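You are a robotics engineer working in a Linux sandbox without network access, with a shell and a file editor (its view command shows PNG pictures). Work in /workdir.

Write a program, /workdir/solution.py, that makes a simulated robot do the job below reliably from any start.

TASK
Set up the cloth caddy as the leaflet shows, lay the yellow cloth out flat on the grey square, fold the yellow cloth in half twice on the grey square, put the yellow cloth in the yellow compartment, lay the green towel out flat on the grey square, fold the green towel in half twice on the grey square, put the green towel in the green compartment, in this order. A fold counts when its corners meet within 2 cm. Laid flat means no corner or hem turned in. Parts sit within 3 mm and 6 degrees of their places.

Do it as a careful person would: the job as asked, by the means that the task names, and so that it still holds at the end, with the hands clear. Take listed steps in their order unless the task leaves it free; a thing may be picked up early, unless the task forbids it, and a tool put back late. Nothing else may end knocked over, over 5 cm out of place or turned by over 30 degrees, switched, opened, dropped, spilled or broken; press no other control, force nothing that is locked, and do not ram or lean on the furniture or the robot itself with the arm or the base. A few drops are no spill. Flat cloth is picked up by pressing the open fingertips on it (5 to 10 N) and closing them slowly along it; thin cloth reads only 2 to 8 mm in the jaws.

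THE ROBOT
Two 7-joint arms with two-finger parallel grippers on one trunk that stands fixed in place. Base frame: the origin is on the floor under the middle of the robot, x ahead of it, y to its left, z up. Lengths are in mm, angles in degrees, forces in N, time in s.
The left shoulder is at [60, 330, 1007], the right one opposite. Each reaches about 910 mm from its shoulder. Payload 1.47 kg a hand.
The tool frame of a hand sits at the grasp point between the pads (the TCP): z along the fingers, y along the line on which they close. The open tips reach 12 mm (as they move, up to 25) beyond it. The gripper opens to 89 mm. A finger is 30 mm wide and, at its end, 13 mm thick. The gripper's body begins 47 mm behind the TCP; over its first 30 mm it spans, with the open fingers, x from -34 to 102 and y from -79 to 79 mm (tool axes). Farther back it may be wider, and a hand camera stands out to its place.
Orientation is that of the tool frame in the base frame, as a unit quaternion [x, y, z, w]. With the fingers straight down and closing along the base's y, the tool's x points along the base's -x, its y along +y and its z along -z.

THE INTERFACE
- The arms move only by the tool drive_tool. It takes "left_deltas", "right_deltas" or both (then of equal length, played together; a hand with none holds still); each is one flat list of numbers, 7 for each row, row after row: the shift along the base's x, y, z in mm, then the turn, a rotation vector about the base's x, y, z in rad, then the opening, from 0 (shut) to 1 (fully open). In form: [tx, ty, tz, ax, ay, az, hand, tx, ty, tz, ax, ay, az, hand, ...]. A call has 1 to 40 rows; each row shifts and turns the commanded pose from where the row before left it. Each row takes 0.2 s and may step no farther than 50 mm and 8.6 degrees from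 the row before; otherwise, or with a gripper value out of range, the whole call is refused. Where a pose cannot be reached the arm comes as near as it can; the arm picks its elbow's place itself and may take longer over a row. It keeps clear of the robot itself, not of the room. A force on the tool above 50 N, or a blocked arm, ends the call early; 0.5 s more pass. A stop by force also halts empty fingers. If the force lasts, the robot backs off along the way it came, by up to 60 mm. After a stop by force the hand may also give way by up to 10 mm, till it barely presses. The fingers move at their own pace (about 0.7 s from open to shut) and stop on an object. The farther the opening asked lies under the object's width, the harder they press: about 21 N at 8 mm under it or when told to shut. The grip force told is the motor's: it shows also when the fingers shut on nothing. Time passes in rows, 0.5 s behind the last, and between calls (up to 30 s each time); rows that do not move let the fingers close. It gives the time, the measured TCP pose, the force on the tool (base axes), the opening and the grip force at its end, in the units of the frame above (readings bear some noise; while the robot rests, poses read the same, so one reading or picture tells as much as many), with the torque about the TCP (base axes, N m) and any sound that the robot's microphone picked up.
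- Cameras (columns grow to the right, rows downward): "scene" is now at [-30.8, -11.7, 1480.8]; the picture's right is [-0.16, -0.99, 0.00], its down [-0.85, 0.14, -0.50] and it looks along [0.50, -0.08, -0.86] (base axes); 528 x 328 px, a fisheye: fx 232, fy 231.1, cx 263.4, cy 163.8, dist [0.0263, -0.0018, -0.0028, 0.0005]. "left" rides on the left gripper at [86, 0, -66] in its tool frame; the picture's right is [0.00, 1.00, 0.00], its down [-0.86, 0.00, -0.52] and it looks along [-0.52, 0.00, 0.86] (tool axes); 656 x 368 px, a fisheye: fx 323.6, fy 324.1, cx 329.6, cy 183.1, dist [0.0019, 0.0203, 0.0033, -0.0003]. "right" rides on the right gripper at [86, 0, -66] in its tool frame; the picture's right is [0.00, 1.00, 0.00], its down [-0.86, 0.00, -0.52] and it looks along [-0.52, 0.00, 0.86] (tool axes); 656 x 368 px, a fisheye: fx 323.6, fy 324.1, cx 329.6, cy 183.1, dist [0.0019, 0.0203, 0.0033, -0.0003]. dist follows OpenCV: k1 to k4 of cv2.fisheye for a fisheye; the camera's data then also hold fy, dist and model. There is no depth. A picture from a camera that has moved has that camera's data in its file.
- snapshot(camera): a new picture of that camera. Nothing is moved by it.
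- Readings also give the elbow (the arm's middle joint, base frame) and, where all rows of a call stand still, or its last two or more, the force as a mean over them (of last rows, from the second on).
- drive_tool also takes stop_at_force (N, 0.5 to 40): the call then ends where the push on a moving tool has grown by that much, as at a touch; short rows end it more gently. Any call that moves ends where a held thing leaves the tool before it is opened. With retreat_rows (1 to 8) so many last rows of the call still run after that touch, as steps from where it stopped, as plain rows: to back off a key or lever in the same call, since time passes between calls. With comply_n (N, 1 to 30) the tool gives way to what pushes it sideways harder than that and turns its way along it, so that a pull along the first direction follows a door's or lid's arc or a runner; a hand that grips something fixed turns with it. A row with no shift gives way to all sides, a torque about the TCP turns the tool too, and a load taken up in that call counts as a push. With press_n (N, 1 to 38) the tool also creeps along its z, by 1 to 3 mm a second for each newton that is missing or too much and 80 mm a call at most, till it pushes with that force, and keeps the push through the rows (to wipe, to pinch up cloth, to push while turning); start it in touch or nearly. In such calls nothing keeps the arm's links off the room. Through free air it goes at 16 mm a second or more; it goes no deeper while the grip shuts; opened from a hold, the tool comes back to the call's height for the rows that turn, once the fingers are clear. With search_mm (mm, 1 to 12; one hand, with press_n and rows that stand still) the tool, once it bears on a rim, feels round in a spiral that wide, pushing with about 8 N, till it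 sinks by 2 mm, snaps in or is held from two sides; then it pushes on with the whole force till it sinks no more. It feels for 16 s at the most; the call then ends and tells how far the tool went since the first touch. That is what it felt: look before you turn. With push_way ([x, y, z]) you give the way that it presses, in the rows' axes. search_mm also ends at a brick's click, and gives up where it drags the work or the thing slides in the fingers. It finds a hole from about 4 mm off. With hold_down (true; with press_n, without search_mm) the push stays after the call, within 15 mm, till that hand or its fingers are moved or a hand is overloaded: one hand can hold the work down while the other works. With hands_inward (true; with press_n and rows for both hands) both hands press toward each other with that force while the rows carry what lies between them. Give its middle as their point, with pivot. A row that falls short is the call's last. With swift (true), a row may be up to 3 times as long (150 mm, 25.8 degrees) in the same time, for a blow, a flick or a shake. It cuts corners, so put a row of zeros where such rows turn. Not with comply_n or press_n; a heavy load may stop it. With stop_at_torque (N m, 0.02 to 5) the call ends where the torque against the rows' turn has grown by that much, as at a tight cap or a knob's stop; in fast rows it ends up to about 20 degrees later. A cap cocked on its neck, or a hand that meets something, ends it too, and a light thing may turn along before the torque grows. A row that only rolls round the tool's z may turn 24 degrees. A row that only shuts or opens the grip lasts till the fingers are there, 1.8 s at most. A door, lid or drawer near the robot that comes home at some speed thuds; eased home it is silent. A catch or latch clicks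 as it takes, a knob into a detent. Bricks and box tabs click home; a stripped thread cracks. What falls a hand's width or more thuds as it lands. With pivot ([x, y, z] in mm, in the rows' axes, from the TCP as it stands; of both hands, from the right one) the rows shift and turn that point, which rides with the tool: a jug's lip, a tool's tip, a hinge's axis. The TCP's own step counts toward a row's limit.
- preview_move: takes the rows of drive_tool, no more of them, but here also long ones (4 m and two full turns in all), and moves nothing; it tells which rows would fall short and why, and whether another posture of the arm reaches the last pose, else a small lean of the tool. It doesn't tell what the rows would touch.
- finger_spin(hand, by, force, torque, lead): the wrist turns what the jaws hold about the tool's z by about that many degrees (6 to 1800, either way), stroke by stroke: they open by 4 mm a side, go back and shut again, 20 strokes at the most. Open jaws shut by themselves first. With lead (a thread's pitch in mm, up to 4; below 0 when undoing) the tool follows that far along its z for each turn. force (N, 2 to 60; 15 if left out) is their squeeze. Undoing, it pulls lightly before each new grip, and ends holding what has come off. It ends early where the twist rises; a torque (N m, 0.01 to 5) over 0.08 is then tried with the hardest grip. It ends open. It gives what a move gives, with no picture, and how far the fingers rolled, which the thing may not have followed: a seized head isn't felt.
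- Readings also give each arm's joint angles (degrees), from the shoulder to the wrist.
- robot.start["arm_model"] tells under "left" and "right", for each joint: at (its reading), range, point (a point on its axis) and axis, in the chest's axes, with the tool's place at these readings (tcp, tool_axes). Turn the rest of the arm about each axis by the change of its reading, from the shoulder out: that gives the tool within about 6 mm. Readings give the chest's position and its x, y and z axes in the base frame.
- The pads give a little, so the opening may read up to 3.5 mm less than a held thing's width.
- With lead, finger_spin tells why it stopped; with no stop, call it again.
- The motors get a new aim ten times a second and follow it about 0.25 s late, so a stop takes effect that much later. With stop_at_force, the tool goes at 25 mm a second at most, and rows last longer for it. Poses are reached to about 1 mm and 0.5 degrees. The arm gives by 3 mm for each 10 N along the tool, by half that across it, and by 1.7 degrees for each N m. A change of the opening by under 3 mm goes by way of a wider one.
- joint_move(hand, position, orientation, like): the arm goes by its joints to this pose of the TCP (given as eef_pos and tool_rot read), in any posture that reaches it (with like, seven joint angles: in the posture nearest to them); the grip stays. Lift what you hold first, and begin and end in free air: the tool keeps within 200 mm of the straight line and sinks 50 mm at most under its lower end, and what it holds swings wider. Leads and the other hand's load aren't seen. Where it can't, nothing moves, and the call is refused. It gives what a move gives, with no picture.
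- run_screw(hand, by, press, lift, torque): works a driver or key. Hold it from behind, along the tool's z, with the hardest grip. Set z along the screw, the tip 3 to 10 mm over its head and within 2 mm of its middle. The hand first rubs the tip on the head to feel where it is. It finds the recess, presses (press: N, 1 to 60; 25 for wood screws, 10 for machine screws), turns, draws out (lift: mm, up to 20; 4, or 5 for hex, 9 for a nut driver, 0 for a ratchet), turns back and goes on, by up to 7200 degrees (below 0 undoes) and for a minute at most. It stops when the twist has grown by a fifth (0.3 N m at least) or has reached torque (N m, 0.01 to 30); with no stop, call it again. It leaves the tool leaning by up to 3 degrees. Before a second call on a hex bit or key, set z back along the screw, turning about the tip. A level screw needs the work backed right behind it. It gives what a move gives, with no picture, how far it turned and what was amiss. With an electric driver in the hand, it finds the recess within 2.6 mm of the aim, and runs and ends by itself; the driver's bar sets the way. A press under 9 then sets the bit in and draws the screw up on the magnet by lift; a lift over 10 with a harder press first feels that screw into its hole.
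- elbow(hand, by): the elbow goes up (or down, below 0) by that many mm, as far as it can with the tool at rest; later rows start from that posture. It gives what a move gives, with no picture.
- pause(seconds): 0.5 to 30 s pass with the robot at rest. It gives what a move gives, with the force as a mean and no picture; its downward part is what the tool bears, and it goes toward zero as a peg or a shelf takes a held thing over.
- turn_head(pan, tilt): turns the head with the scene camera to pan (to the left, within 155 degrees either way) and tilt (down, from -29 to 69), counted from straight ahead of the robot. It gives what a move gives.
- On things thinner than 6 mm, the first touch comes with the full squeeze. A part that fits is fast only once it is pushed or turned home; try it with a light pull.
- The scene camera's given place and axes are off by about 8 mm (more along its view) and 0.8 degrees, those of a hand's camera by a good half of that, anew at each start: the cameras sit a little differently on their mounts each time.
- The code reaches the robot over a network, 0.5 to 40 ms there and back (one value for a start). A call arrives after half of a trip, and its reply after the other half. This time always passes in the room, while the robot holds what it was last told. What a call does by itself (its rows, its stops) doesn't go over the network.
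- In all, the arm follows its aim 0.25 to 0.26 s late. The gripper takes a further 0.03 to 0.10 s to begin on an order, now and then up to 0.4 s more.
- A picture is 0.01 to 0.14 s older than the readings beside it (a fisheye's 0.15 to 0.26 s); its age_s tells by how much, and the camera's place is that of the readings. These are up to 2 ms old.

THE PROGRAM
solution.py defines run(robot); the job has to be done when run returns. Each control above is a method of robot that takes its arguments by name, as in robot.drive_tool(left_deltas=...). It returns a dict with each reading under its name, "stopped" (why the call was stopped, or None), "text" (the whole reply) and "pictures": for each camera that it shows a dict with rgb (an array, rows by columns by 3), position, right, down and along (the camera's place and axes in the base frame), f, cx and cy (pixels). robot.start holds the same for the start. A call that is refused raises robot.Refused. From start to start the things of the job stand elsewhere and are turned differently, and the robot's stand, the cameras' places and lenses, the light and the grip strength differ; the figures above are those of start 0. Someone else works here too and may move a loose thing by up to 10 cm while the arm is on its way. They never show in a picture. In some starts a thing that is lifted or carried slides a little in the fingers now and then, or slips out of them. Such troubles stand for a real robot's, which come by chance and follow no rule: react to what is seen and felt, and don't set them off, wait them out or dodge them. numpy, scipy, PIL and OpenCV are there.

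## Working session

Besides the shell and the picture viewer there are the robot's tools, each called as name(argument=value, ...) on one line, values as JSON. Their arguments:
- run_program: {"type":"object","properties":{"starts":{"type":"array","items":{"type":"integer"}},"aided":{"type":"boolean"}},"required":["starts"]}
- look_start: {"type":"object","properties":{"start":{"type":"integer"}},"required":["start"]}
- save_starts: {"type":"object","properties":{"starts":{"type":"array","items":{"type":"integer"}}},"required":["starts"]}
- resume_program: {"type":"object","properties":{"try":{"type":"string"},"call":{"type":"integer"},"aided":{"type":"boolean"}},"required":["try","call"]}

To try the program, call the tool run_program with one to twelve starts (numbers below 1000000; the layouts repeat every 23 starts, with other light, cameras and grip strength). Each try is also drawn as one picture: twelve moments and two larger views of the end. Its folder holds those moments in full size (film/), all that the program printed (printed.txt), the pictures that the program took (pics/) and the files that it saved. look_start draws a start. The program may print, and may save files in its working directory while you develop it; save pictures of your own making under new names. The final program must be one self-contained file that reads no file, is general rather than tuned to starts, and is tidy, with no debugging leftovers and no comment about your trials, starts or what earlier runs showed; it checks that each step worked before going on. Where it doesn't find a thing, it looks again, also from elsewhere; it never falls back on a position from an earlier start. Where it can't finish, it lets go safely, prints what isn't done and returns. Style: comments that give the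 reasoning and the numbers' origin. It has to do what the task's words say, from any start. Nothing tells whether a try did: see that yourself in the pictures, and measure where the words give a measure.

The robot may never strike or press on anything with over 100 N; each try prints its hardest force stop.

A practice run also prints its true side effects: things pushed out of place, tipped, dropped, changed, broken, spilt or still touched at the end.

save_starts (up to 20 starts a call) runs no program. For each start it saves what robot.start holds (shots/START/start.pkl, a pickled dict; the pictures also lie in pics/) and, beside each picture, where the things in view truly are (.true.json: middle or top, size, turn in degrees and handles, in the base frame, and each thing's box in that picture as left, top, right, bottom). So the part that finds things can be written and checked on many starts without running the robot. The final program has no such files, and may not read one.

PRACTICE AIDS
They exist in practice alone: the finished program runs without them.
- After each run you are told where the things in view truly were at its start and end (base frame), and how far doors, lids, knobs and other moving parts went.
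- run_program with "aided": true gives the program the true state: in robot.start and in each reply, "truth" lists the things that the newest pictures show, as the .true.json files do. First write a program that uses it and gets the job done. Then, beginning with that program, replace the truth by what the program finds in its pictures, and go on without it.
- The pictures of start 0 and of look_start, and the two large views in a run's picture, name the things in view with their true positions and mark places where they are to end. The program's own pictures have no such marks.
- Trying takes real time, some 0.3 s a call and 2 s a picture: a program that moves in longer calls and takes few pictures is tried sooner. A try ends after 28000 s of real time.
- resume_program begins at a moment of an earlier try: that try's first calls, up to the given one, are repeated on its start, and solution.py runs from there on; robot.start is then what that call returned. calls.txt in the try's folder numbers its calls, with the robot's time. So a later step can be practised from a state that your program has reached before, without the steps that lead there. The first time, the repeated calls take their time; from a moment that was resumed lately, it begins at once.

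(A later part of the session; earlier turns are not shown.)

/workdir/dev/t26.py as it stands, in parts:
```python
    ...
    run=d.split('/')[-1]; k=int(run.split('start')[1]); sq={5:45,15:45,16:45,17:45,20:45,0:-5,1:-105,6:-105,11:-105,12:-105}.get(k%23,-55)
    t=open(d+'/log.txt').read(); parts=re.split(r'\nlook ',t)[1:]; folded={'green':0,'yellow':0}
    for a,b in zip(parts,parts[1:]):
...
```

View /workdir/dev/sn139.png

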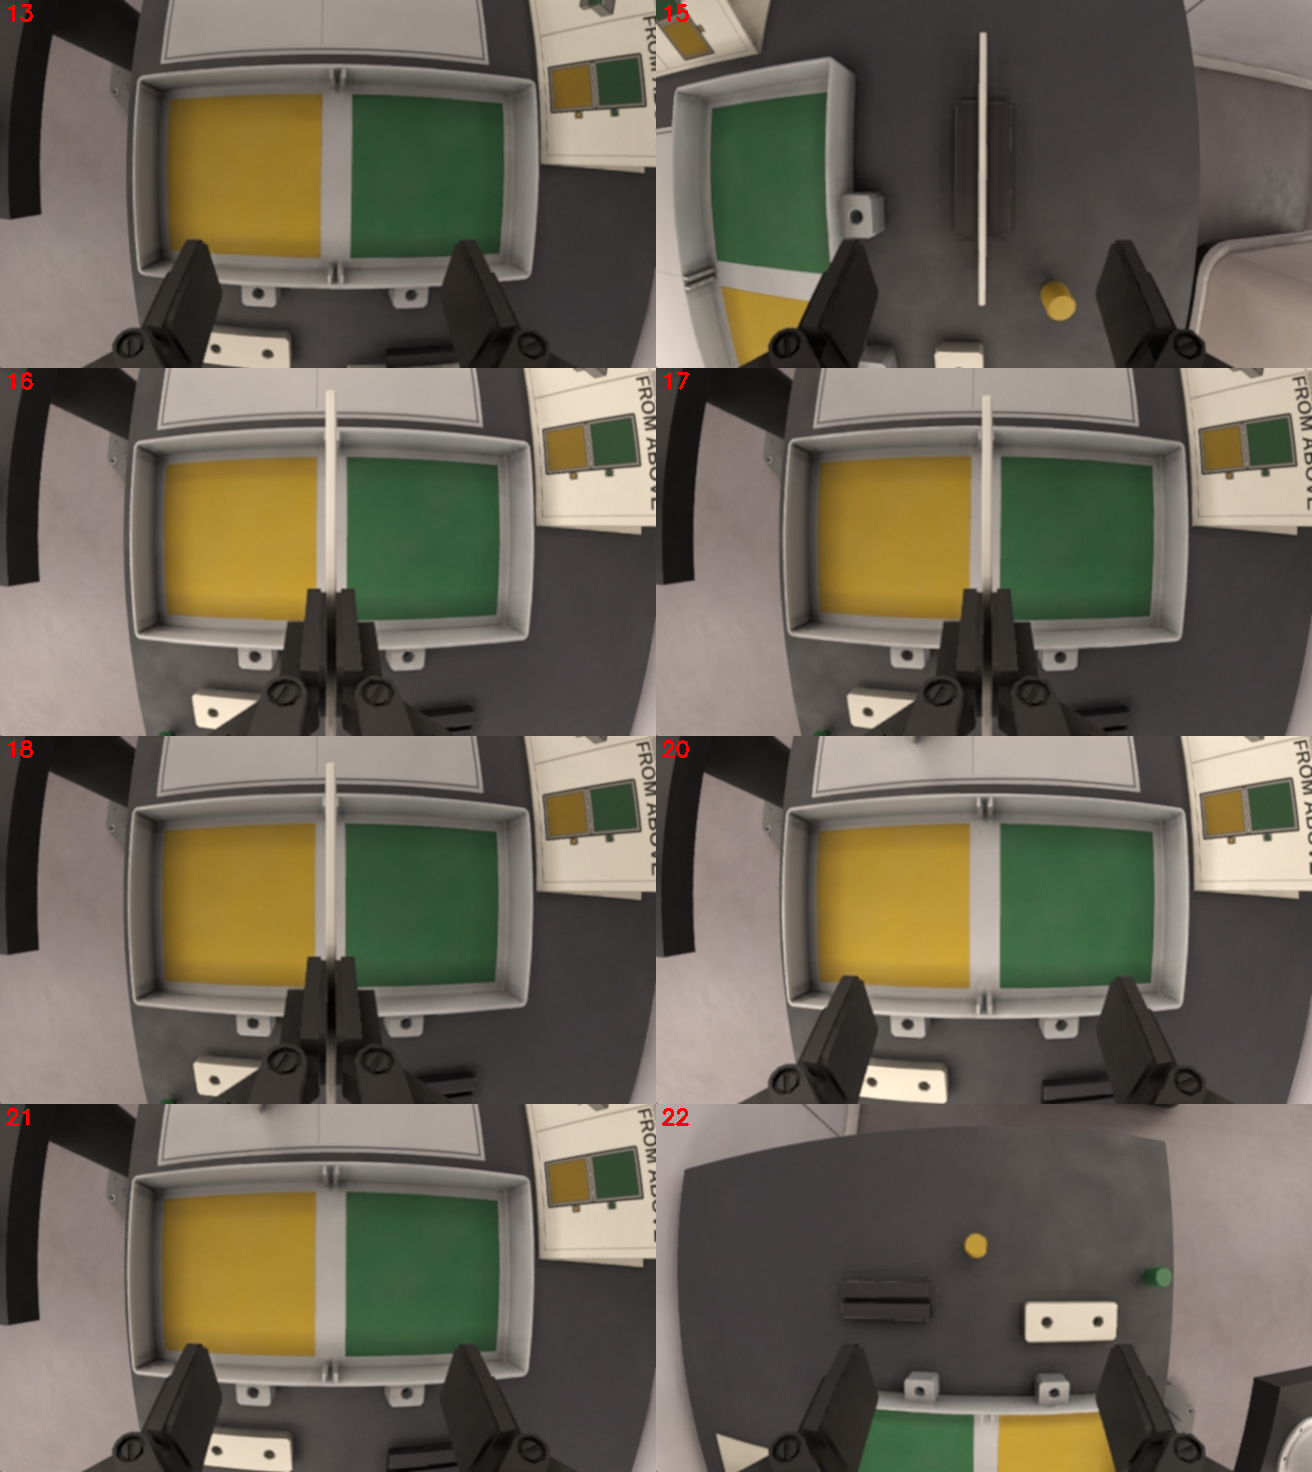

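View /workdir/dev/sn143.png

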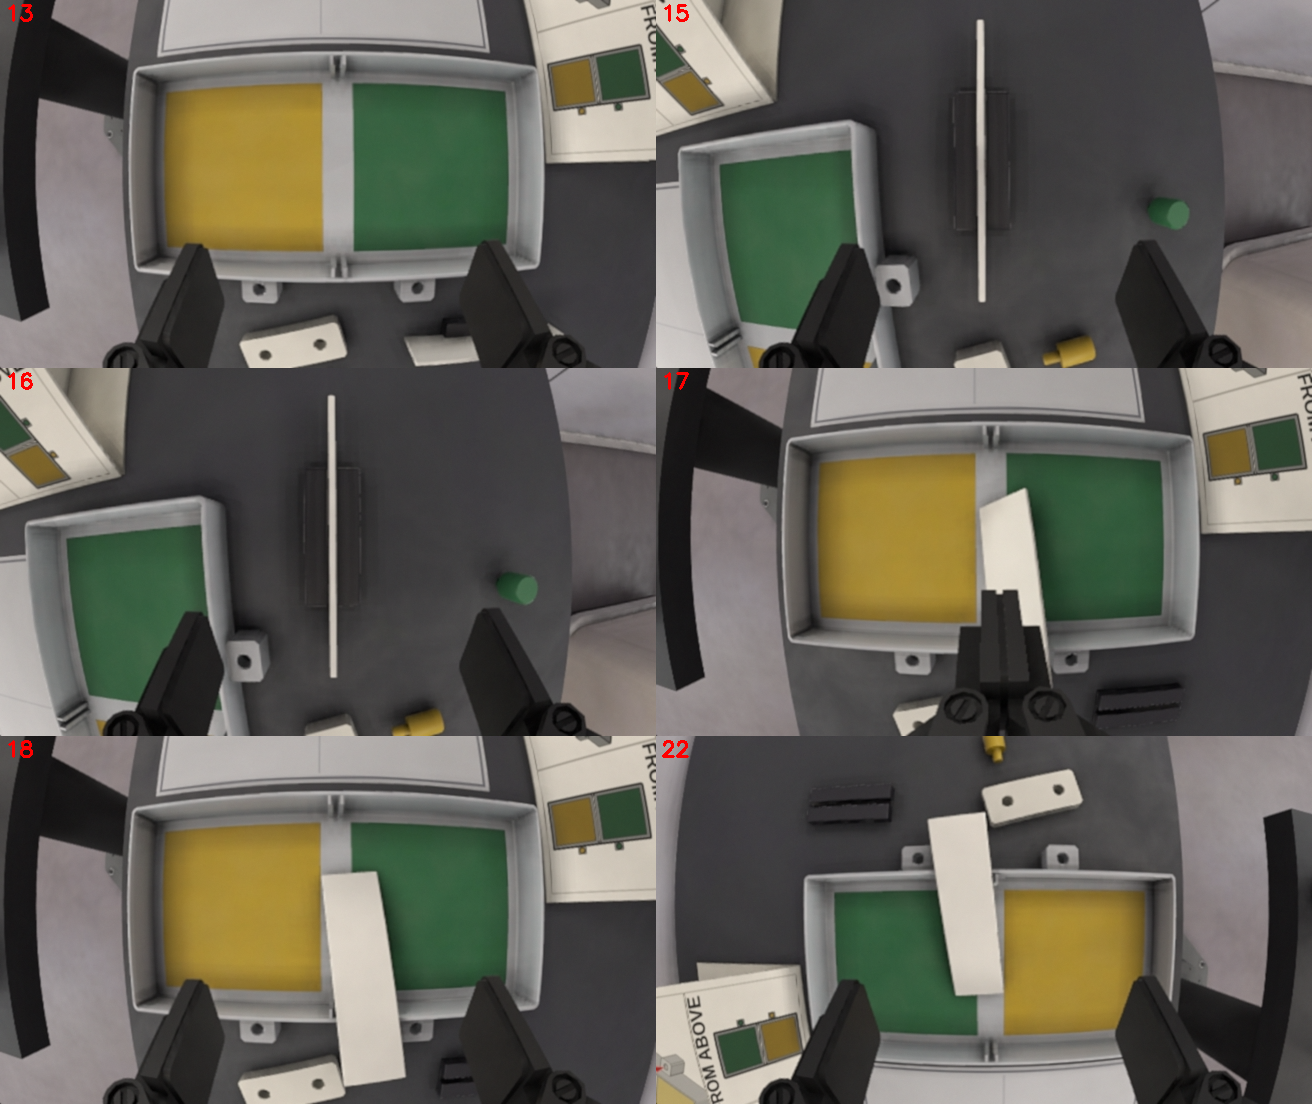

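View /workdir/dev/sn144.png

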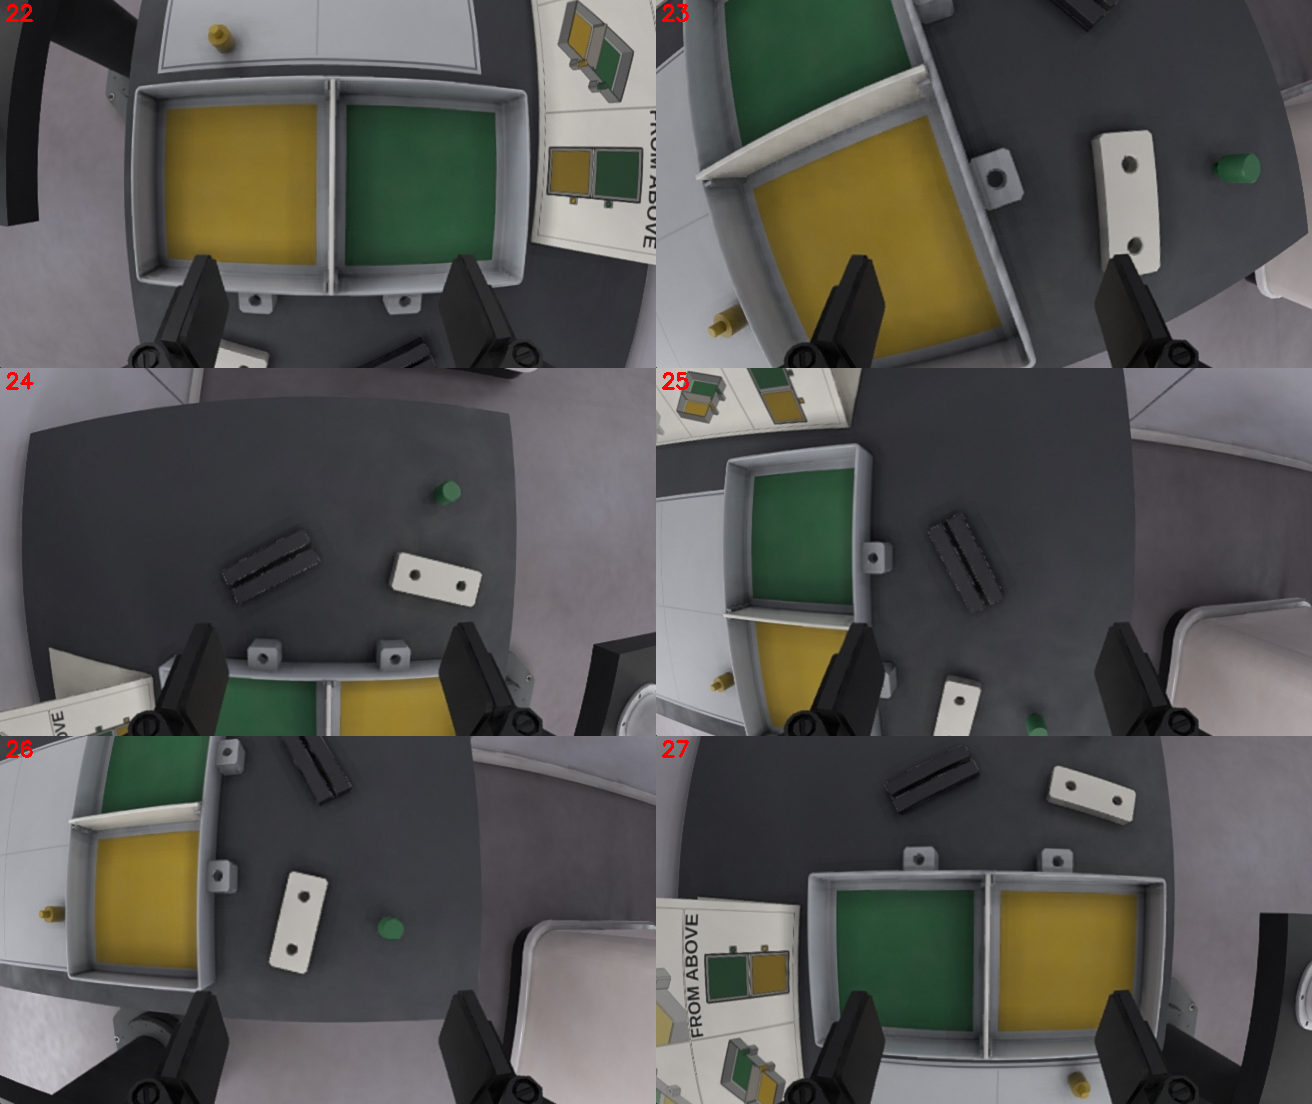

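```bash
cd /workdir; for f in runs/*/log.txt; do if grep -q "^divider" $f; then awk -v F=$f 'BEGIN{d=0} /DIVIDER done/{d=1; t=$3} /PEG.*done|peg.*done/{} {if(d==0){ if($0~/dip/)n++; if($0~/levelled/)lv=lv" "$4; if($0~/SOUND|left the tool/)s++; if($0~/FAILED/)fl=$0} else if(!c){ if($0~/^peg/)p++; if($0~/left the tool/)ps++; if($0~/SOUND/)pt++; if($0~/FAILED.*peg/)fl=$0; if($0~/^look|^shape|cloth/)c=1}} END{print F, "dips",n+0,"lev",lv,"drop",s+0,"| peglooks",p+0,"left",ps+0,"thud",pt+0,fl}' $f; fi; done | sed 's/runs\///; s/\/log.txt//'
```

```text
017_start23 dips 0 lev  drop 0 | peglooks 0 left 0 thud 0 FAILED the divider was not found standing in its rest
017_start24 dips 0 lev  drop 0 | peglooks 12 left 0 thud 2 FAILED the yellow peg is not in its socket
017_start25 dips 0 lev  drop 0 | peglooks 0 left 0 thud 0 FAILED the divider was not found standing in its rest
017_start28 dips 0 lev  drop 0 | peglooks 0 left 0 thud 0 FAILED the divider was not found standing in its rest
017_start29 dips 0 lev  drop 0 | peglooks 0 left 0 thud 0 FAILED the divider was not found standing in its rest
017_start30 dips 0 lev  drop 0 | peglooks 0 left 0 thud 0 FAILED the divider was not found standing in its rest
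017_start31 dips 0 lev  drop 0 | peglooks 0 left 0 thud 0 FAILED the divider was not found standing in its rest
017_start32 dips 0 lev  drop 0 | peglooks 0 left 0 thud 0 FAILED the divider was not found standing in its rest
017_start36 dips 0 lev  drop 2 | peglooks 0 left 0 thud 0 FAILED the divider was not found standing in its rest
017_start38 dips 0 lev  drop 0 | peglooks 0 left 0 thud 0 FAILED the divider was not found standing in its rest
017_start40 dips 0 lev  drop 0 | peglooks 0 left 0 thud 0 FAILED the divider was not found standing in its rest
017_start43 dips 0 lev  drop 0 | peglooks 8 left 0 thud 0 FAILED the yellow peg was not found
019_start23 dips 1 lev  drop 0 | peglooks 2 left 0 thud 0 
019_start24 dips 1 lev  drop 0 | peglooks 2 left 0 thud 0 
019_start25 dips 1 lev  drop 0 | peglooks 2 left 0 thud 0 
019_start31 dips 1 lev  drop 0 | peglooks 2 left 0 thud 0 
019_start40 dips 1 lev  drop 0 | peglooks 2 left 0 thud 0 
019_start43 dips 1 lev  drop 0 | peglooks 2 left 0 thud 0 
020_start43 dips 0 lev  drop 0 | peglooks 0 left 0 thud 0 FAILED the divider was not found standing in its rest
020_start48 dips 3 lev  drop 0 | peglooks 8 left 0 thud 0 
020_start51 dips 1 lev  drop 0 | peglooks 19 left 0 thud 0 FAILED the yellow peg is not in its socket
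020_start52 dips 2 lev  drop 0 | peglooks 11 left 0 thud 0 
020_start53 dips 1 lev  drop 0 | peglooks 22 left 0 thud 0 FAILED the green peg is not in its socket
020_start61 dips 1 lev  drop 0 | peglooks 9 left 0 thud 0 
028_start12 dips 1 lev  drop 0 | peglooks 6 left 0 thud 0 
028_start13 dips 1 lev  drop 0 | peglooks 6 left 0 thud 0 
028_start14 dips 1 lev  drop 0 | peglooks 6 left 0 thud 0 
028_start16 dips 1 lev  drop 0 | peglooks 6 left 0 thud 0 
028_start17 dips 4 lev  drop 0 | peglooks 0 left 0 thud 0 FAILED the divider was not found standing in its rest
028_start18 dips 1 lev  drop 0 | peglooks 6 left 0 thud 0 
028_start19 dips 1 lev  drop 0 | peglooks 6 left 0 thud 0 
028_start21 dips 1 lev  drop 0 | peglooks 6 left 0 thud 0 
028_start43 dips 1 lev  drop 0 | peglooks 10 left 0 thud 0 
028_start51 dips 2 lev  drop 0 | peglooks 8 left 0 thud 0 
028_start52 dips 1 lev  drop 0 | peglooks 8 left 0 thud 0 
028_start53 dips 1 lev  drop 0 | peglooks 8 left 0 thud 0 
030_start100 dips 1 lev  drop 0 | peglooks 6 left 0 thud 0 
030_start101 dips 1 lev  drop 0 | peglooks 6 left 0 thud 0 
030_start102 dips 2 lev  drop 0 | peglooks 6 left 0 thud 0 
030_start103 dips 3 lev  drop 0 | peglooks 6 left 0 thud 0 
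030_start104 dips 1 lev  drop 0 | peglooks 6 left 0 thud 0 
030_start105 dips 1 lev  drop 0 | peglooks 7 left 0 thud 0 
030_start106 dips 1 lev  drop 0 | peglooks 6 left 0 thud 0 
030_start107 dips 1 lev  drop 0 | peglooks 9 left 0 thud 0 
030_start108 dips 1 lev  drop 0 | peglooks 6 left 0 thud 0 
030_start109 dips 1 lev  drop 0 | peglooks 6 left 0 thud 0 
030_start110 dips 1 lev  drop 0 | peglooks 6 left 0 thud 0 
030_start111 dips 1 lev  drop 0 | peglooks 6 left 0 thud 0 
031_start112 dips 1 lev  drop 0 | peglooks 0 left 0 thud 0 
031_start113 dips 1 lev  drop 0 | peglooks 0 left 0 thud 0 
031_start114 dips 1 lev  drop 0 | peglooks 0 left 0 thud 0 
031_start115 dips 1 lev  drop 0 | peglooks 0 left 0 thud 0 
031_start116 dips 1 lev  drop 0 | peglooks 0 left 0 thud 0 
031_start117 dips 1 lev  drop 0 | peglooks 0 left 0 thud 0 
031_start118 dips 1 lev  drop 0 | peglooks 0 left 0 thud 0 
031_start119 dips 1 lev  drop 0 | peglooks 0 left 0 thud 0 
031_start120 dips 1 lev  drop 0 | peglooks 0 left 0 thud 0 
031_start121 dips 1 lev  drop 0 | peglooks 0 left 0 thud 0 
031_start122 dips 1 lev  drop 0 | peglooks 0 left 0 thud 0 
031_start123 dips 3 lev  drop 0 | peglooks 0 left 0 thud 0 
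033_start136 dips 2 lev  drop 0 | peglooks 6 left 0 thud 0 
033_start137 dips 3 lev  drop 0 | peglooks 6 left 0 thud 0 
033_start138 dips 1 lev  drop 0 | peglooks 6 left 0 thud 0 
033_start139 dips 20 lev  16.8] 21.3] 21.1] 20.9] drop 0 | peglooks 0 left 0 thud 0 FAILED the divider was not found standing in its rest
033_start140 dips 1 lev  drop 0 | peglooks 8 left 0 thud 0 
033_start141 dips 6 lev  -0.5] drop 0 | peglooks 9 left 0 thud 0 
033_start142 dips 1 lev  drop 0 | peglooks 6 left 0 thud 0 
033_start143 dips 0 lev  drop 1 | peglooks 0 left 0 thud 0 FAILED the divider was not found standing in its rest
033_start144 dips 1 lev  drop 0 | peglooks 7 left 1 thud 0 FAILED the yellow peg was not found
033_start145 dips 2 lev  drop 0 | peglooks 8 left 0 thud 0 
033_start146 dips 2 lev  drop 0 | peglooks 9 left 0 thud 0 
033_start147 dips 1 lev  drop 0 | peglooks 6 left 0 thud 0 
```

```bash
cd /workdir; cat src/p4_cloth.py
```

```text
# ---------------------------------------------------------------- the cloths in pictures

CLOTH = 275                                 # the side of either cloth, measured in the pictures
THICK = {'yellow': 2.3, 'green': 4.5}       # what one layer reads when pinched, that is doubled and squeezed
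PINCH = {'yellow': 46, 'green': 54}         # the least opening that gathers a safe ridge; the towel is stiffer
# For a scoop of two and of four layers: their height under a fingertip, the opening and the push.
SCOOP = {'yellow': {2: (3.2, 47, 15), 4: (2.9, 47, 15)}, 'green': {2: (7.2, 46, 9), 4: (9.5, 59, 23)}}
HAND_WIDTH = 160                            # across the open fingers' linkage
SEAM = 0.04                                 # a hem or fold on the cloth shows as a step in brightness of 4 % a mm
SLANT = 50                                  # the bearing across the cloth when it is folded once


def outline_of(mask, grid):
    """Points 1 mm apart round the mask, counterclockwise."""
    line = max(cv2.findContours(mask.astype(np.uint8), cv2.RETR_EXTERNAL, cv2.CHAIN_APPROX_NONE)[0], key=cv2.contourArea)
    points = grid.xy(line[:, 0])
    if cross(points, np.roll(points, -1, 0)).sum() < 0:
        points = points[::-1]
    points = ndi.gaussian_filter1d(points, 1.0, axis=0, mode='wrap')
    points = np.vstack([points, points[:1]])
    run = np.r_[0, np.cumsum(norm(np.diff(points, axis=0)))]
    return np.stack([np.interp(np.arange(run[-1]), run, xy) for xy in points.T], 1)


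def line_through(points):
    """A point on the best line, its direction from the first point on, and the scatter about it."""
    middle = points.mean(0)
    _, spread, axes = np.linalg.svd(points - middle, full_matrices=False)
    return middle, axes[0] * np.sign(axes[0] @ (points[-1] - points[0])), spread[1] / np.sqrt(len(points))


@dataclass
class Corner:
    tip: np.ndarray
    inward: np.ndarray
    index: int          # along the outline
    doubt: float        # about 2 for a true corner of the cloth, 8 for a mere bulge
    angle: float = 0


def corners_of(outline, leg=26):
    """Where the outline bends sharply. A true corner is square and pointed and has straight legs."""
    before, after = np.roll(outline, 10, 0) - outline, np.roll(outline, -10, 0) - outline
    bend = 180 - np.degrees(np.arctan2(cross(after, before), (before * after).sum(1))) % 360
    corners = []
    for i in np.flatnonzero((bend > 40) & (bend == ndi.maximum_filter1d(bend, 17, mode='wrap'))):
        (p, d, rough), (q, e, rough_too) = (line_through(outline.take(i + way * np.arange(4, leg), 0, mode='wrap')) for way in (-1, 1))
        angle = (bearing(d) - bearing(e)) % 360
        if 25 < angle < 150:
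            tip = p + d * cross(q - p, e) / cross(d, e)
            blunt = norm(outline - tip).min()
            corners.append(Corner(tip, unit(d + e), i, abs(angle - 90) / 15 + blunt / 1.2 + max(rough, rough_too) / 0.4, angle))
    return corners


def brightness_steps(view, grid, z):
    """By what part of itself the brightness changes in a mm."""
    light = np.log(cv2.GaussianBlur(view.plan(view.rgb[..., 1], grid, z).astype(np.float32), (0, 0), 1.2) + 8)
    return np.hypot(ndi.sobel(light, 0), ndi.sobel(light, 1)) / 8


class Shape:
    """What a picture from above shows of a cloth whose edges lie at height z."""

    def __init__(self, view, grid, mask, z):
        self.outline = outline_of(mask, grid)
        self.centre, self.cover = grid.middle(mask), mask.sum() / CLOTH ** 2
        # The outermost points: far left, far right, near right and near left.
        self.turn = wrap(oblong(self.outline)[3], 90)
        self.quad = np.array([self.outline[np.argmax(self.outline @ heading(self.turn + way))] for way in (45, -45, -135, 135)])
        self.sides = norm(self.quad - np.roll(self.quad, -1, 0))
        self.fill = mask.sum() / cv2.contourArea(self.quad.astype(np.float32))
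        steps = brightness_steps(view, grid, z) * ndi.binary_erosion(mask, iterations=5)
        self.seams, self.depths = grid.points[steps > SEAM], ndi.distance_transform_edt(mask)[steps > SEAM]
        self.corners = corners_of(self.outline)
        for corner in self.corners:
            near = norm(grid.points - corner.tip - 22 * corner.inward) < 26
            corner.doubt += abs(corner.angle - 90) / 15 + np.clip((np.sort(steps[near])[-40] - 0.018) * 60, 0, 2.5)
        for p in cv2.approxPolyDP(cv2.convexHull(self.outline.astype(np.float32)), 7, True)[:, 0]:
            if all(norm(corner.tip - p) > 30 for corner in self.corners):
                self.corners.append(self.bulge(np.argmin(norm(self.outline - p))))
        self.image, self.grid, self.mask = view.plan(view.rgb, grid, z), grid, mask  #D

    def bulge(self, i):
        along = self.outline[(i + 18) % len(self.outline)] - self.outline[i - 18]
        return Corner(self.outline[i], unit(vec(-along[1], along[0])), i, 8)

    def edge(self, p, way):
        """Where the line from p along way leaves the cloth."""
        near = np.abs(cross(self.outline - p, way)) < 1.5
        return p + way * ((self.outline[near] - p) @ way).max()

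    def side(self, way):
        """The middle of the edge that faces about the bearing way, and the bearing that it truly faces."""
        ends = [self.outline[np.argmax(self.outline @ heading(way + turn))] for turn in (-45, 45)]
        way += wrap(bearing(ends[1] - ends[0]) - 90 - way)
        return self.edge(np.mean(ends, 0), heading(way)), way

    def blunt(self):
        """The outermost points that are no true corners."""
        return [p for p in self.quad if not any(norm(corner.tip - p) < 10 and 60 < corner.angle < 108 for corner in self.corners)]

    def flat(self):
        """A corner turned in leaves a blunt one, and a hem turned in takes 4 % or more of the area."""
        return not self.blunt() and self.cover > 0.965 and 0.96 < self.fill < 1.06 and self.sides.min() > 0.93 * CLOTH and len(self.seams) < 400

    def save(self, tag, marks={}):  #D
        im = self.image[..., ::-1].copy(); px = lambda p: tuple(int(x) for x in ((self.grid.centre - p[:2]) / self.grid.mm + self.grid.half)[::-1])  #D
        for p in self.outline[::4]: im[px(p)[::-1]] = (255, 0, 0)  #D
        for c in self.corners: cv2.circle(im, px(c.tip), 3, (0, 0, 255), 1); cv2.putText(im, '%.1f/%d' % (c.doubt, c.angle), (px(c.tip)[0] + 6, px(c.tip)[1] - 6), 0, 0.42, (255, 255, 255), 1)  #D
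        for h, p in marks.items(): cv2.putText(im, h[0].upper(), (px(p)[0] - 5, px(p)[1] + 5), 0, 0.6, (255, 0, 255), 2)  #D
        self.tag = tag; cv2.imwrite(f'top{tag}.png', im)  #D


# ---------------------------------------------------------------- handling a cloth

def leaning_to_reach(hand, p, yaw):
    """Beyond 695 from the shoulder, each degree of lean gains some 4 mm."""
    return attitude(yaw, np.clip((radius(hand, p) - 695) / 4, 0, 40), azimuth(hand, p))


def within_wrist(hand, p, yaw):
    middle = 180 + azimuth(hand, p)
    return np.clip(yaw, middle - 165, middle + 165)


def clearance(places):
    """How far each hand's place is from the other's arm, seen from above."""
    gaps = []
    for hand in BOTH:
        arm, other = places[hand][:2] - SHOULDER[hand], places[OTHER[hand]][:2] - SHOULDER[hand]
        gaps.append(norm(other - arm * np.clip(other @ arm / (arm @ arm), 0, 1)))
    return min(gaps)


def squaring(corners):
    """The side of the square (+1 far, -1 near) for the hem between two corners, and each hand's turn to lay it there.

    The hem stays on the side of the cloth where it is now, so that no hand turns far.
    """
    hem = corners[L].tip - corners[R].tip
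    way, turn = 1 if cross(corners[L].inward + corners[R].inward, hem) < 0 else -1, wrap(90 - bearing(hem))
    return way, {hand: turn + np.clip(wrap(bearing(vec(-way, -SIDE[hand])) - bearing(corner.inward) - turn), -50, 50)
                 for hand, corner in corners.items()}


def wishes_for(corners):
    """The ridges are best gathered along the hems that are to hang down."""
    way, twists = squaring(corners)
    return {hand: dict(ridge=-SIDE[hand] * way * 45, twist=twists[hand]) for hand in BOTH}


class Cloth:
    """One cloth on its way from its heap to its compartment."""

    def __init__(self, arms, colour, square, caddy):
        self.arms, self.colour, self.square, self.caddy = arms, colour, square, caddy
        self.jaw, self.thick = PINCH[colour], THICK[colour]
        self.place = None           # where it should be now
        self.shunned = vec(0, 0)    # points to the side whose corners are the worse ones to take, longer the worse
        self.gripped = {}           # the bearing of each held corner's middle line, counted from the hand's yaw
        self.turn_over = False      # whether the next spread is to lay it on its other face
        self.doubled = False        # whether its corners are likely to lie on one another
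        self.tag = ''; self.cap = 1e9  #D

    # -- looking

    def shown(self, view, grid, z):
        """Where its colour shows, leaving out the caddy, whose floor has the same."""
        return (view.plan(view.colourness(self.colour), grid, z) > 0.5) & ~self.caddy.covers(grid.points, 5)

    def patches(self, view, grid, z):
        """The patches of its colour on the table, largest first, without the leaflet that stands behind the square."""
        found = grid.blobs(self.shown(view, grid, z), 3000, 1.3 * CLOTH ** 2)
        return sorted((blob for blob in found if np.all(np.abs(grid.middle(blob) - self.square) < (270, 700))), key=lambda blob: -blob.sum())

    def view_of(self, p, height):
        # From a little nearer than p, so that the open fingers hide nothing of a flat cloth.
        hand = min(BOTH, key=lambda hand: radius(hand, p))
        short = max(0, radius(hand, p) - 680)
        view = self.arms.look(hand, p - (25, 0) - short * heading(azimuth(hand, p)), height, 180, np.degrees(short / height))
        for hand in BOTH:
            self.arms.untwist(hand)
        return view

    def look(self, layers=1):
        def guesses():
            if self.place is not None:
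                yield self.place
            for scene in scene_views(self.arms):
                grid = Grid(self.square, (330, 750), 3)
                yield from (grid.middle(blob) for blob in self.patches(scene, grid, 15)[:3])

        z = self.thick * (layers - 0.5)
        for guess in guesses():
            for _ in range(3):
                view, grid = self.view_of(guess, 410 if layers < 4 else 330), Grid(guess, 270)
                found = self.patches(view, grid, z)
                shape = Shape(view, grid, ndi.binary_fill_holes(found[0]), z) if found else None
                if shape and norm(shape.centre - guess) < 70:
                    self.place = shape.centre
                    shape.save(f'{self.arms.shots:03d}{self.tag}'); log('look', shape.tag, 't', self.arms.last['time'], 'cover', shape.cover, 'centre', shape.centre, 'sides', shape.sides, 'fill', shape.fill, 'seams', len(shape.seams), 'oblong', vec(*oblong(shape.outline)[1:]))  #D
                    return shape
                if self.unhook():
                    guess = self.place
                elif shape:
                    guess = shape.centre
                else:
                    break
        raise Failed(f'the {self.colour} cloth was not found on the table')

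    def unmoved(self, shape):
        """Whether the right hand, now close above the cloth, still sees it within 8 of its outline."""
        view, grid = self.arms.view(R), Grid(self.arms.p[R], 130, 2)

        def area(outline):
            pixels = ((grid.centre - outline) / grid.mm + grid.half)[:, ::-1].astype(np.int32)
            return cv2.fillPoly(np.zeros(grid.points.shape[:2], np.uint8), [cv2.convexHull(pixels)], 1)

        # A crease stands up to 30 high, and from so near it seems to lie farther out.
        raised = view.eye[:2] + (shape.outline - view.eye[:2]) * view.eye[2] / (view.eye[2] - 30)
        white = view.plan(view.whiteness(), grid, 0)
        bare = white > 0.5 * np.percentile(white, 98)
        wrong = (self.shown(view, grid, 0) & ~ndi.binary_dilation(area(np.vstack([shape.outline, raised])), iterations=4)
                 | bare & ndi.binary_erosion(area(shape.outline), iterations=6))
        log('  unmoved', wrong.sum())  #D
        return wrong.sum() * grid.mm ** 2 < 400

    def within_reach(self, hand, corner):
        """A finger beside the pinch takes 40 of room; leaning, the hand gets 775 from its shoulder."""
        p = corner.tip + 32 * corner.inward
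        return radius(hand, p) < 775 and not self.caddy.covers(p, 42)

    def on_square(self, shape, tips=0):
        return np.abs(shape.outline - self.square).max() < SQUARE + tips

    # -- pinching and letting go

    def pinch(self, poses, jaw, heap=9, force=7):
        """Presses the open fingers on the cloth at {hand: (p, a)}, closes them slowly and lifts a little."""
        arms = self.arms

        def at_height(z):
            # A leaning finger, 30 wide, touches with its corner first.
            return {hand: (*tips_at(at(p, z + 15 * np.sin(np.radians(norm(a[1:])))), a), jaw) for hand, (p, a) in poses.items()}

        arms.path([at_height(90), at_height(heap)])
        arms.path([at_height(-10)], stop_at_force=3)
        arms.jaw.update(dict.fromkeys(poses, 0))
        widths = (*[jaw] * 3 * (len(poses) - 1), *np.arange(jaw - 9, 8, -11.5), 0, 0)
        arms.rows(dict.fromkeys(poses, [[0] * 6 + [width / FULL_OPENING] for width in widths]), press_n=force, push_way=[0, 0, -1])
        stopped = arms.last['stopped']
        o = [arms.opening(hand) for hand in poses]; z = [arms.place(hand)[2] for hand in poses]; f = [arms.last[hand + '_ft_force'][2] for hand in poses]  #D
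        arms.lift_off(poses, 10, force)
        log('  pinch', *poses, jaw, 'z', np.array(z), np.array([arms.place(hand)[2] for hand in poses]), 'f', f, 'open', o, [arms.opening(hand) for hand in poses])  #D
        return not stopped and all(arms.holds(hand) for hand in poses)

    def corner_pose(self, hand, corner, jaw, ridge=0, twist=0):
        """Where and how to pinch a corner, with both fingers just inside its two hems.

        ridge is the wanted angle of the gathered ridge to the corner's middle line, and twist the
        turn that the hand is to make afterwards. They give way to the arm's reach and the wrist's stop.
        """
        inward, choices = bearing(corner.inward), []
        for angle in range(-45, 46, 15):
            p = corner.tip + sum(heading(inward + k) * max(16, 3 + (jaw / 2 + 6) * abs(np.sin(np.radians(angle - k)))) for k in (-45, 45))
            if not corner.angle:
                p = corner.tip + 36 * corner.inward
            out = azimuth(hand, p) + wrap(inward + angle - azimuth(hand, p), 180)
            lean = lean_to_reach(hand, p, out)      # only along the ridge, or one finger would not touch
            for flip in (0, 180):
                wound = wrap(inward + angle + flip - azimuth(hand, p) - 180)
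< truncated lines 275-366 >
...)
            grid = Grid(spot, 110, 3)
            clear = np.abs(grid.points[..., 1] - arms.p[hand][1]) > HAND_WIDTH + 10
            depth = ndi.distance_transform_edt(self.shown(arms.view(other), grid, 10)) * clear
            p = grid.points.reshape(-1, 2)[depth.argmax()]
            if depth.any() and self.pinch({other: (p, leaning_to_reach(other, p, 180))}, self.jaw, 30):
                arms.grip([hand], 60)
                arms.move(hand, arms.p[hand] + (0, 130 * SIDE[hand], 260), stop_at_force=20)
        self.let_go(BOTH)
        return True

    def put_down(self):
        """Frees both hands after a step that went wrong, without letting the cloth fall."""
        arms = self.arms
        holding = [hand for hand in BOTH if arms.holds(hand)]
        if holding and arms.p[holding[0]][2] > 100:
            spare = OTHER[holding[0]]
            arms.path([{spare: (None, None, 54)}, {spare: PARK[spare]}])
            self.trail(holding[0])
        self.let_go(BOTH)

    # -- laying it flat

    def doubt(self, shape, corner):
        side = np.clip((corner.tip - shape.centre) @ unit(self.shunned) / 100, -0.8, 0.8)
        return min(corner.doubt + norm(self.shunned) * side, 8.5)

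    def best_pair(self, shape):
        """Two corners, one for each hand, that seem to be the ends of one hem or else of a diagonal; or None."""
        choices = []
        for left, right in permutations(shape.corners, 2):
            corners, apart, way = {L: left, R: right}, norm(left.tip - right.tip), unit(left.tip - right.tip)
            far = max(radius(hand, c.tip + 32 * c.inward) for hand, c in corners.items())
            if not (apart > 105 and way[1] > -0.25 and self.within_reach(L, left) and self.within_reach(R, right)):
                continue
            i, j = sorted((left.index, right.index))
            arcs = shape.outline[i:j], np.vstack([shape.outline[j:], shape.outline[:i]])
            crooked = min(np.abs(cross(arc - left.tip, way)).max() for arc in arcs)
            between = abs(wrap(bearing(left.inward) - bearing(right.inward)))
            doubts = sorted(self.doubt(shape, corner) for corner in (left, right))
            hem = min(crooked / 9, 3) + abs(between - 90) / 22 + min(shape.cover, 1) * abs(apart - CLOTH) / 18
            cost = (doubts[0] + 0.7 * doubts[1] + (hem if apart < 1.17 * CLOTH else 10.5)
                    + max(0, far - 715) / 25 + 0.7 * (1 - way[1]))
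            choices.append((cost, corners))
        cost, corners = min(choices, key=lambda choice: choice[0], default=(np.inf, None))
        return corners if cost < 17 else None

    def take_pair(self, corners):
        """Pinches both corners or, if the right one is in the left hand's way or slips off, another in its stead."""
        arms, wishes = self.arms, wishes_for(corners)
        poses = {hand: self.corner_pose(hand, corners[hand], self.jaw, **wishes[hand]) for hand in BOTH}
        right = poses[R][0]
        crowded = clearance({L: poses[L][0], R: right}) < HAND_WIDTH
        arms.path([{L: self.hover(*poses[L], self.jaw), R: PARK[R] if crowded else self.hover(*poses[R], self.jaw)}])
        if not self.take_corner(L, corners[L], **wishes[L]):
            return False
        if not crowded and self.take_corner(R, corners[R], **wishes[R]):
            return True
        # The left hand swings its corner round the other one, till there is room for the right.
        arm = arms.p[L][:2] - right
        for part in np.linspace(0, 1, 11):
            to = right + max(0.92 * norm(arm), HAND_WIDTH + 45) * heading(bearing(arm) + part * wrap(90 - bearing(arm)))
            if clearance({L: to, R: right}) > HAND_WIDTH + 40:
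                break
        a = leaning_to_reach(L, to, arms.a[L][0] + part * wishes[L]['twist']) + attitude(0, 15, -90)
        arms.path([{R: (at(arms.p[R], max(arms.p[R][2], 200)), None, self.jaw)}])
        arms.move(L, at(to, 60), a, step=25)
        return self.take_partner(7) or self.trail_and_take_partner()

    def take_partner(self, worst):
        """While the left hand holds a corner, the right one looks for the other end of a hem and takes it."""
        arms, left, z = self.arms, self.held(L), self.thick / 2
        spot = self.square + (-25, min(arms.p[L][1] - self.square[1] - 180, 100))
        arms.move(R, *camera_over(spot, 410), FULL_OPENING, wait=3)
        view, grid = arms.view(R), Grid(spot, 300)
        found = self.patches(view, grid, z)
        if not found:
            return False
        shape = Shape(view, grid, ndi.binary_fill_holes(found[0]), z)

        def cost(corner):
            p = corner.tip + 32 * corner.inward
            if not self.within_reach(R, corner) or clearance({L: arms.p[L], R: p}) < HAND_WIDTH + 3:
                return np.inf
            # The pinch has gathered up some 20 of the hem.
            return (min(corner.doubt, 8) + min(abs(norm(corner.tip - left.tip) - (CLOTH - 20)) / 22, 4.2)
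                    + max(0, radius(R, p) - 715) / 25)

        right = min(shape.corners, key=cost)
        shape.save(f'{arms.shots:03d}_p', {L: arms.p[L], R: right.tip + 32 * right.inward}); log('  partner', shape.tag, cost(right), norm(right.tip - left.tip))  #D
        return cost(right) < worst and self.take_corner(R, right, **wishes_for({L: left, R: right})[R])

    def trail_and_take_partner(self):
        self.arms.path([{R: (at(self.arms.p[R], max(self.arms.p[R][2], 150)),)}, {R: PARK[R]}])
        log('  trail')  #D
        return self.trail(L) and self.take_partner(20)

    def take_one(self, hand, shape, cost):
        """Pinches the point of the outline that costs least and is within reach."""
        corners = shape.corners + [shape.bulge(i) for i in range(0, len(shape.outline), 25)]
        corners = [corner for corner in corners if self.within_reach(hand, corner)]
        if not corners:
            raise Failed(f'the {self.colour} cloth is out of reach')
        # Corners near the table's front edge, which is 40 short of the square's, come last.
        corner = min(corners, key=lambda c: cost(c) + 20 * (c.tip[0] < self.square[0] - 185)
                     + max(0, radius(hand, c.tip + 32 * c.inward) - 755) / 3)
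        shape.save(shape.tag, {hand: corner.tip + 32 * corner.inward})  #D
        self.shunned = vec(0, 0)
        self.arms.path([{OTHER[hand]: PARK[OTHER[hand]]}])
        return self.take_corner(hand, corner)

    def pulled_taut(self, waypoint, force=1.5):
        """Parts the hands till the cloth between them is taut, and returns how far they are apart."""
        for hand in BOTH:
            self.arms.sync(hand)
        self.arms.path([waypoint], stop_at_force=force)
        return norm(self.arms.place(L) - self.arms.place(R))

    def spread(self, heaped, again=False):
        """Hangs the cloth up by the two held corners and lays it on the square. False if it is still in the hands."""
        arms, shunned, self.shunned = self.arms, self.shunned, vec(0, 0)
        way, twists = squaring({hand: self.held(hand) for hand in BOTH})
        yaws = {hand: within_wrist(hand, self.square + (100 * way, 110 * SIDE[hand]), arms.a[hand][0] + twists[hand]) for hand in BOTH}
        width = norm(arms.p[L] - arms.p[R])
        if heaped:
            # Pulled open low over the table first, so that it doesn't hang twisted.
            along, middle = unit((arms.p[L] - arms.p[R])[:2]), (arms.p[L] + arms.p[R])[:2] / 2
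            room = 160 - abs(along[0]) * CLOTH / 2
            middle = vec(np.clip(middle[0], self.square[0] - 20 - room, self.square[0] - 20 + room),
                         max(middle[1], self.square[1] - 160 + along[1] * CLOTH / 2))

            def low(width):
                places = {hand: middle + SIDE[hand] * along * width / 2 for hand in BOTH}
                return {hand: (at(p, 75), leaning_to_reach(hand, p, arms.a[hand][0]) + attitude(0, 8, -90 * SIDE[hand]))
                        for hand, p in places.items()}

            arms.path([low(width)])
            width = self.pulled_taut(low(CLOTH), 2)
            log('  low', width)  #D

        def both(x, z, width, lean, apart, y=0):
            # Leaning apart at the top keeps the wrists clear of each other.
            return {hand: (at(self.square + (x, y + SIDE[hand] * width / 2), z),
                           attitude(yaws[hand], lean, 0) + attitude(0, apart, -90 * SIDE[hand])) for hand in BOTH}

        arms.path([{hand: (arms.p[hand] + 100 * UP,) for hand in BOTH}, both(-25, 340, min(width - 8, CLOTH - 50), 10, 15)])
        width = self.pulled_taut(both(-25, 340, 1.3 * CLOTH, 10, 15)) - 5
        log('  way', way, 'stretched', width, arms.opening(L), arms.opening(R))  #D
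        if not (arms.holds(L) and arms.holds(R)) or width > 1.3 * CLOTH - 10:
            return False
        if self.turn_over:
            way, self.turn_over = -way, False
            log('  turned over')  #D
        # The right hand stays within 125 of the square's middle, clear of the caddy.
        end, apart, y = way * (CLOTH / 2 - 14) - 8, np.clip((175 - width) / 3, 0, 15), max(0, width / 2 - 125)

        def before_end(by, z, down=0):
            x = end - way * by
            return both(x, z, width, (1 - down) * max(15, (x + 105) / 9) + down * way * 12, (1 - down) * 12 + down * apart, y)

        # One swift swing out and back: the lower hem flies outward and lands, and the rest is drawn off it.
        arms.path([before_end(130, CLOTH + 58)], wait=3)
        swing = ((170, CLOTH + 58), (250, CLOTH + 53), (290, CLOTH + 28), (240, CLOTH - 42), (160, CLOTH - 132, 0.4),
                 (95, 68, 0.8), (60, 48, 1), (30, 42, 1), (0, 38, 1))
        arms.path([before_end(*point) for point in swing], step=140, turn=20, swift=True, wait=1)
        # Corners that were just let go are the likeliest to be creased: better take the other two next.
        self.place, self.shunned = self.square, vec(way * (1 + max(way * shunned[0], 0)), 0)
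        if apart > 4 or max(arms.p[hand][2] for hand in BOTH) > 52:
            return False
        if way < 0:
            arms.path([both(end - 4, 35, width, 0, 0, y)], step=10)
        if width > 0.95 * CLOTH and not again:
            # These were opposite corners. It lies as a triangle, whose tip is the left corner's neighbour.
            log('  triangle')  #D
            self.doubled = True
            self.unpinch({R: vec(0, 0)}, self.jaw + 2)
            arms.move(L, arms.p[L] + (0, 8, 5), arms.a[L] + attitude(0, 20, -90))
            return self.take_partner(20) and self.spread(False, again=True)
        self.unpinch({hand: vec(0, 0.3 * SIDE[hand] * self.jaw) for hand in BOTH}, self.jaw + 2)
        return True

    def drag_in(self, shape):
        """Drags the cloth onto the square by one corner, which also draws it out."""
        arms = self.arms
        hand = L if shape.centre[1] > self.square[1] - 130 else R
        if self.take_one(hand, shape, lambda corner: self.doubt(shape, corner) - norm(corner.tip - shape.centre) / 200):
            to = self.square + (-15, 10) + 125 * unit(self.square - (35, 0) - shape.centre)
            yaw = arms.a[hand][0] + np.clip(wrap(bearing(shape.centre - to) - bearing(self.held(hand).inward)), -60, 60)
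            a = leaning_to_reach(hand, to, within_wrist(hand, to, yaw))
            arms.path([{hand: (arms.p[hand] + 15 * UP,)}, {hand: (at(to, 45), a)}], step=35)
            self.place = to + 110 * unit(shape.centre - to)
        self.let_go([hand])

    def iron(self, shape, corner):
        """A corner that was pinched double keeps its crease and stands up. It is swept outward and pressed flat."""
        arms, out = self.arms, unit(corner - shape.centre)
        tip = shape.edge(oblong(shape.outline)[0], out)
        hand = min(BOTH, key=lambda hand: radius(hand, tip))
        a = leaning_to_reach(hand, tip, easy_yaw(hand, tip, bearing(out), 90))

        def closeup(tag):  #D
            way = bearing(out); b = attitude(within_wrist(hand, tip, easy_yaw(hand, tip, way + 90, 180)))  #D
            arms.path([{OTHER[hand]: PARK[OTHER[hand]], hand: (*tips_at(at(tip, 90), b), FULL_OPENING)}, {hand: tips_at(at(tip, 16), b)}], wait=3)  #D
            cv2.imwrite(f'peek{arms.shots:03d}{tag}.png', arms.view(hand).rgb[..., ::-1]); arms.rise([hand], 100)  #D
        closeup('knot')  #D
        arms.path([{hand: self.hover(tip, a, 0), OTHER[hand]: PARK[OTHER[hand]]}])
        # The fingertips pass 3 above the cloth, so that they meet nothing but the flap.
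        height = arms.feel(hand, at(tip - 28 * out, 3), a, 3) + 3
        arms.settle(hand, *tips_at(at(tip - 28 * out, height), a))
        arms.move(hand, *tips_at(at(tip + 2 * out, height), a), step=4)
        arms.press(hand, 20, 15)
        arms.lift_off([hand], 100, 20)
        closeup('unknot')  #D

    def astray(self, shape):
        return np.any(np.abs(shape.centre - self.square) > (115, 130))

    def lay_flat(self, shape=None):
        covers = []
        for count in range(25):
            shape = shape or self.look()
            if shape.flat() and self.on_square(shape):
                self.turn_over = False
                log('FLAT', self.colour, self.arms.last['time'])  #D
                return shape
            if self.arms.last['time'] > self.cap: break  #D
            covers.append(shape.cover)
            if self.astray(shape):
                self.tag = '_d'  #D
                self.drag_in(shape)
            elif len(covers) > 1 and min(covers[-2:]) > 0.94 and len(shape.blunt()) == 1 and len(shape.seams) < 400:
                # A corner that is still turned in after a good spread will not fall open by itself.
                self.tag = '_k'  #D
                self.iron(shape, shape.blunt()[0])
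                # If that doesn't help, the flap lies underneath.
                covers, self.turn_over = [0], True
            else:
                # A pack (a quarter of the area) has all its corners in one place, and must hang by one first.
                stuck = shape.cover < 0.29 or len(covers) > 2 and max(covers[-3:]) < 0.66 and covers[-1] < covers[-3] + 0.08
                self.doubled = (self.doubled or stuck) and shape.cover < 0.75
                pair = None if stuck else self.best_pair(shape)
                self.tag = '_s'  #D
                if pair:
                    shape.save(shape.tag, {h: c.tip + 32 * c.inward for h, c in pair.items()})  #D
                    taken = self.take_pair(pair)
                else:
                    covers = []
                    taken = (self.take_one(L, shape, lambda corner: self.doubt(shape, corner) - norm(corner.tip - shape.centre) / 40)
                             and self.trail_and_take_partner())
                if not (taken and self.spread(shape.cover < 0.7)):
                    self.tag = '_x'  #D
                    self.put_down()
            shape = None
        raise Failed(f'the {self.colour} cloth could not be laid flat')
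```

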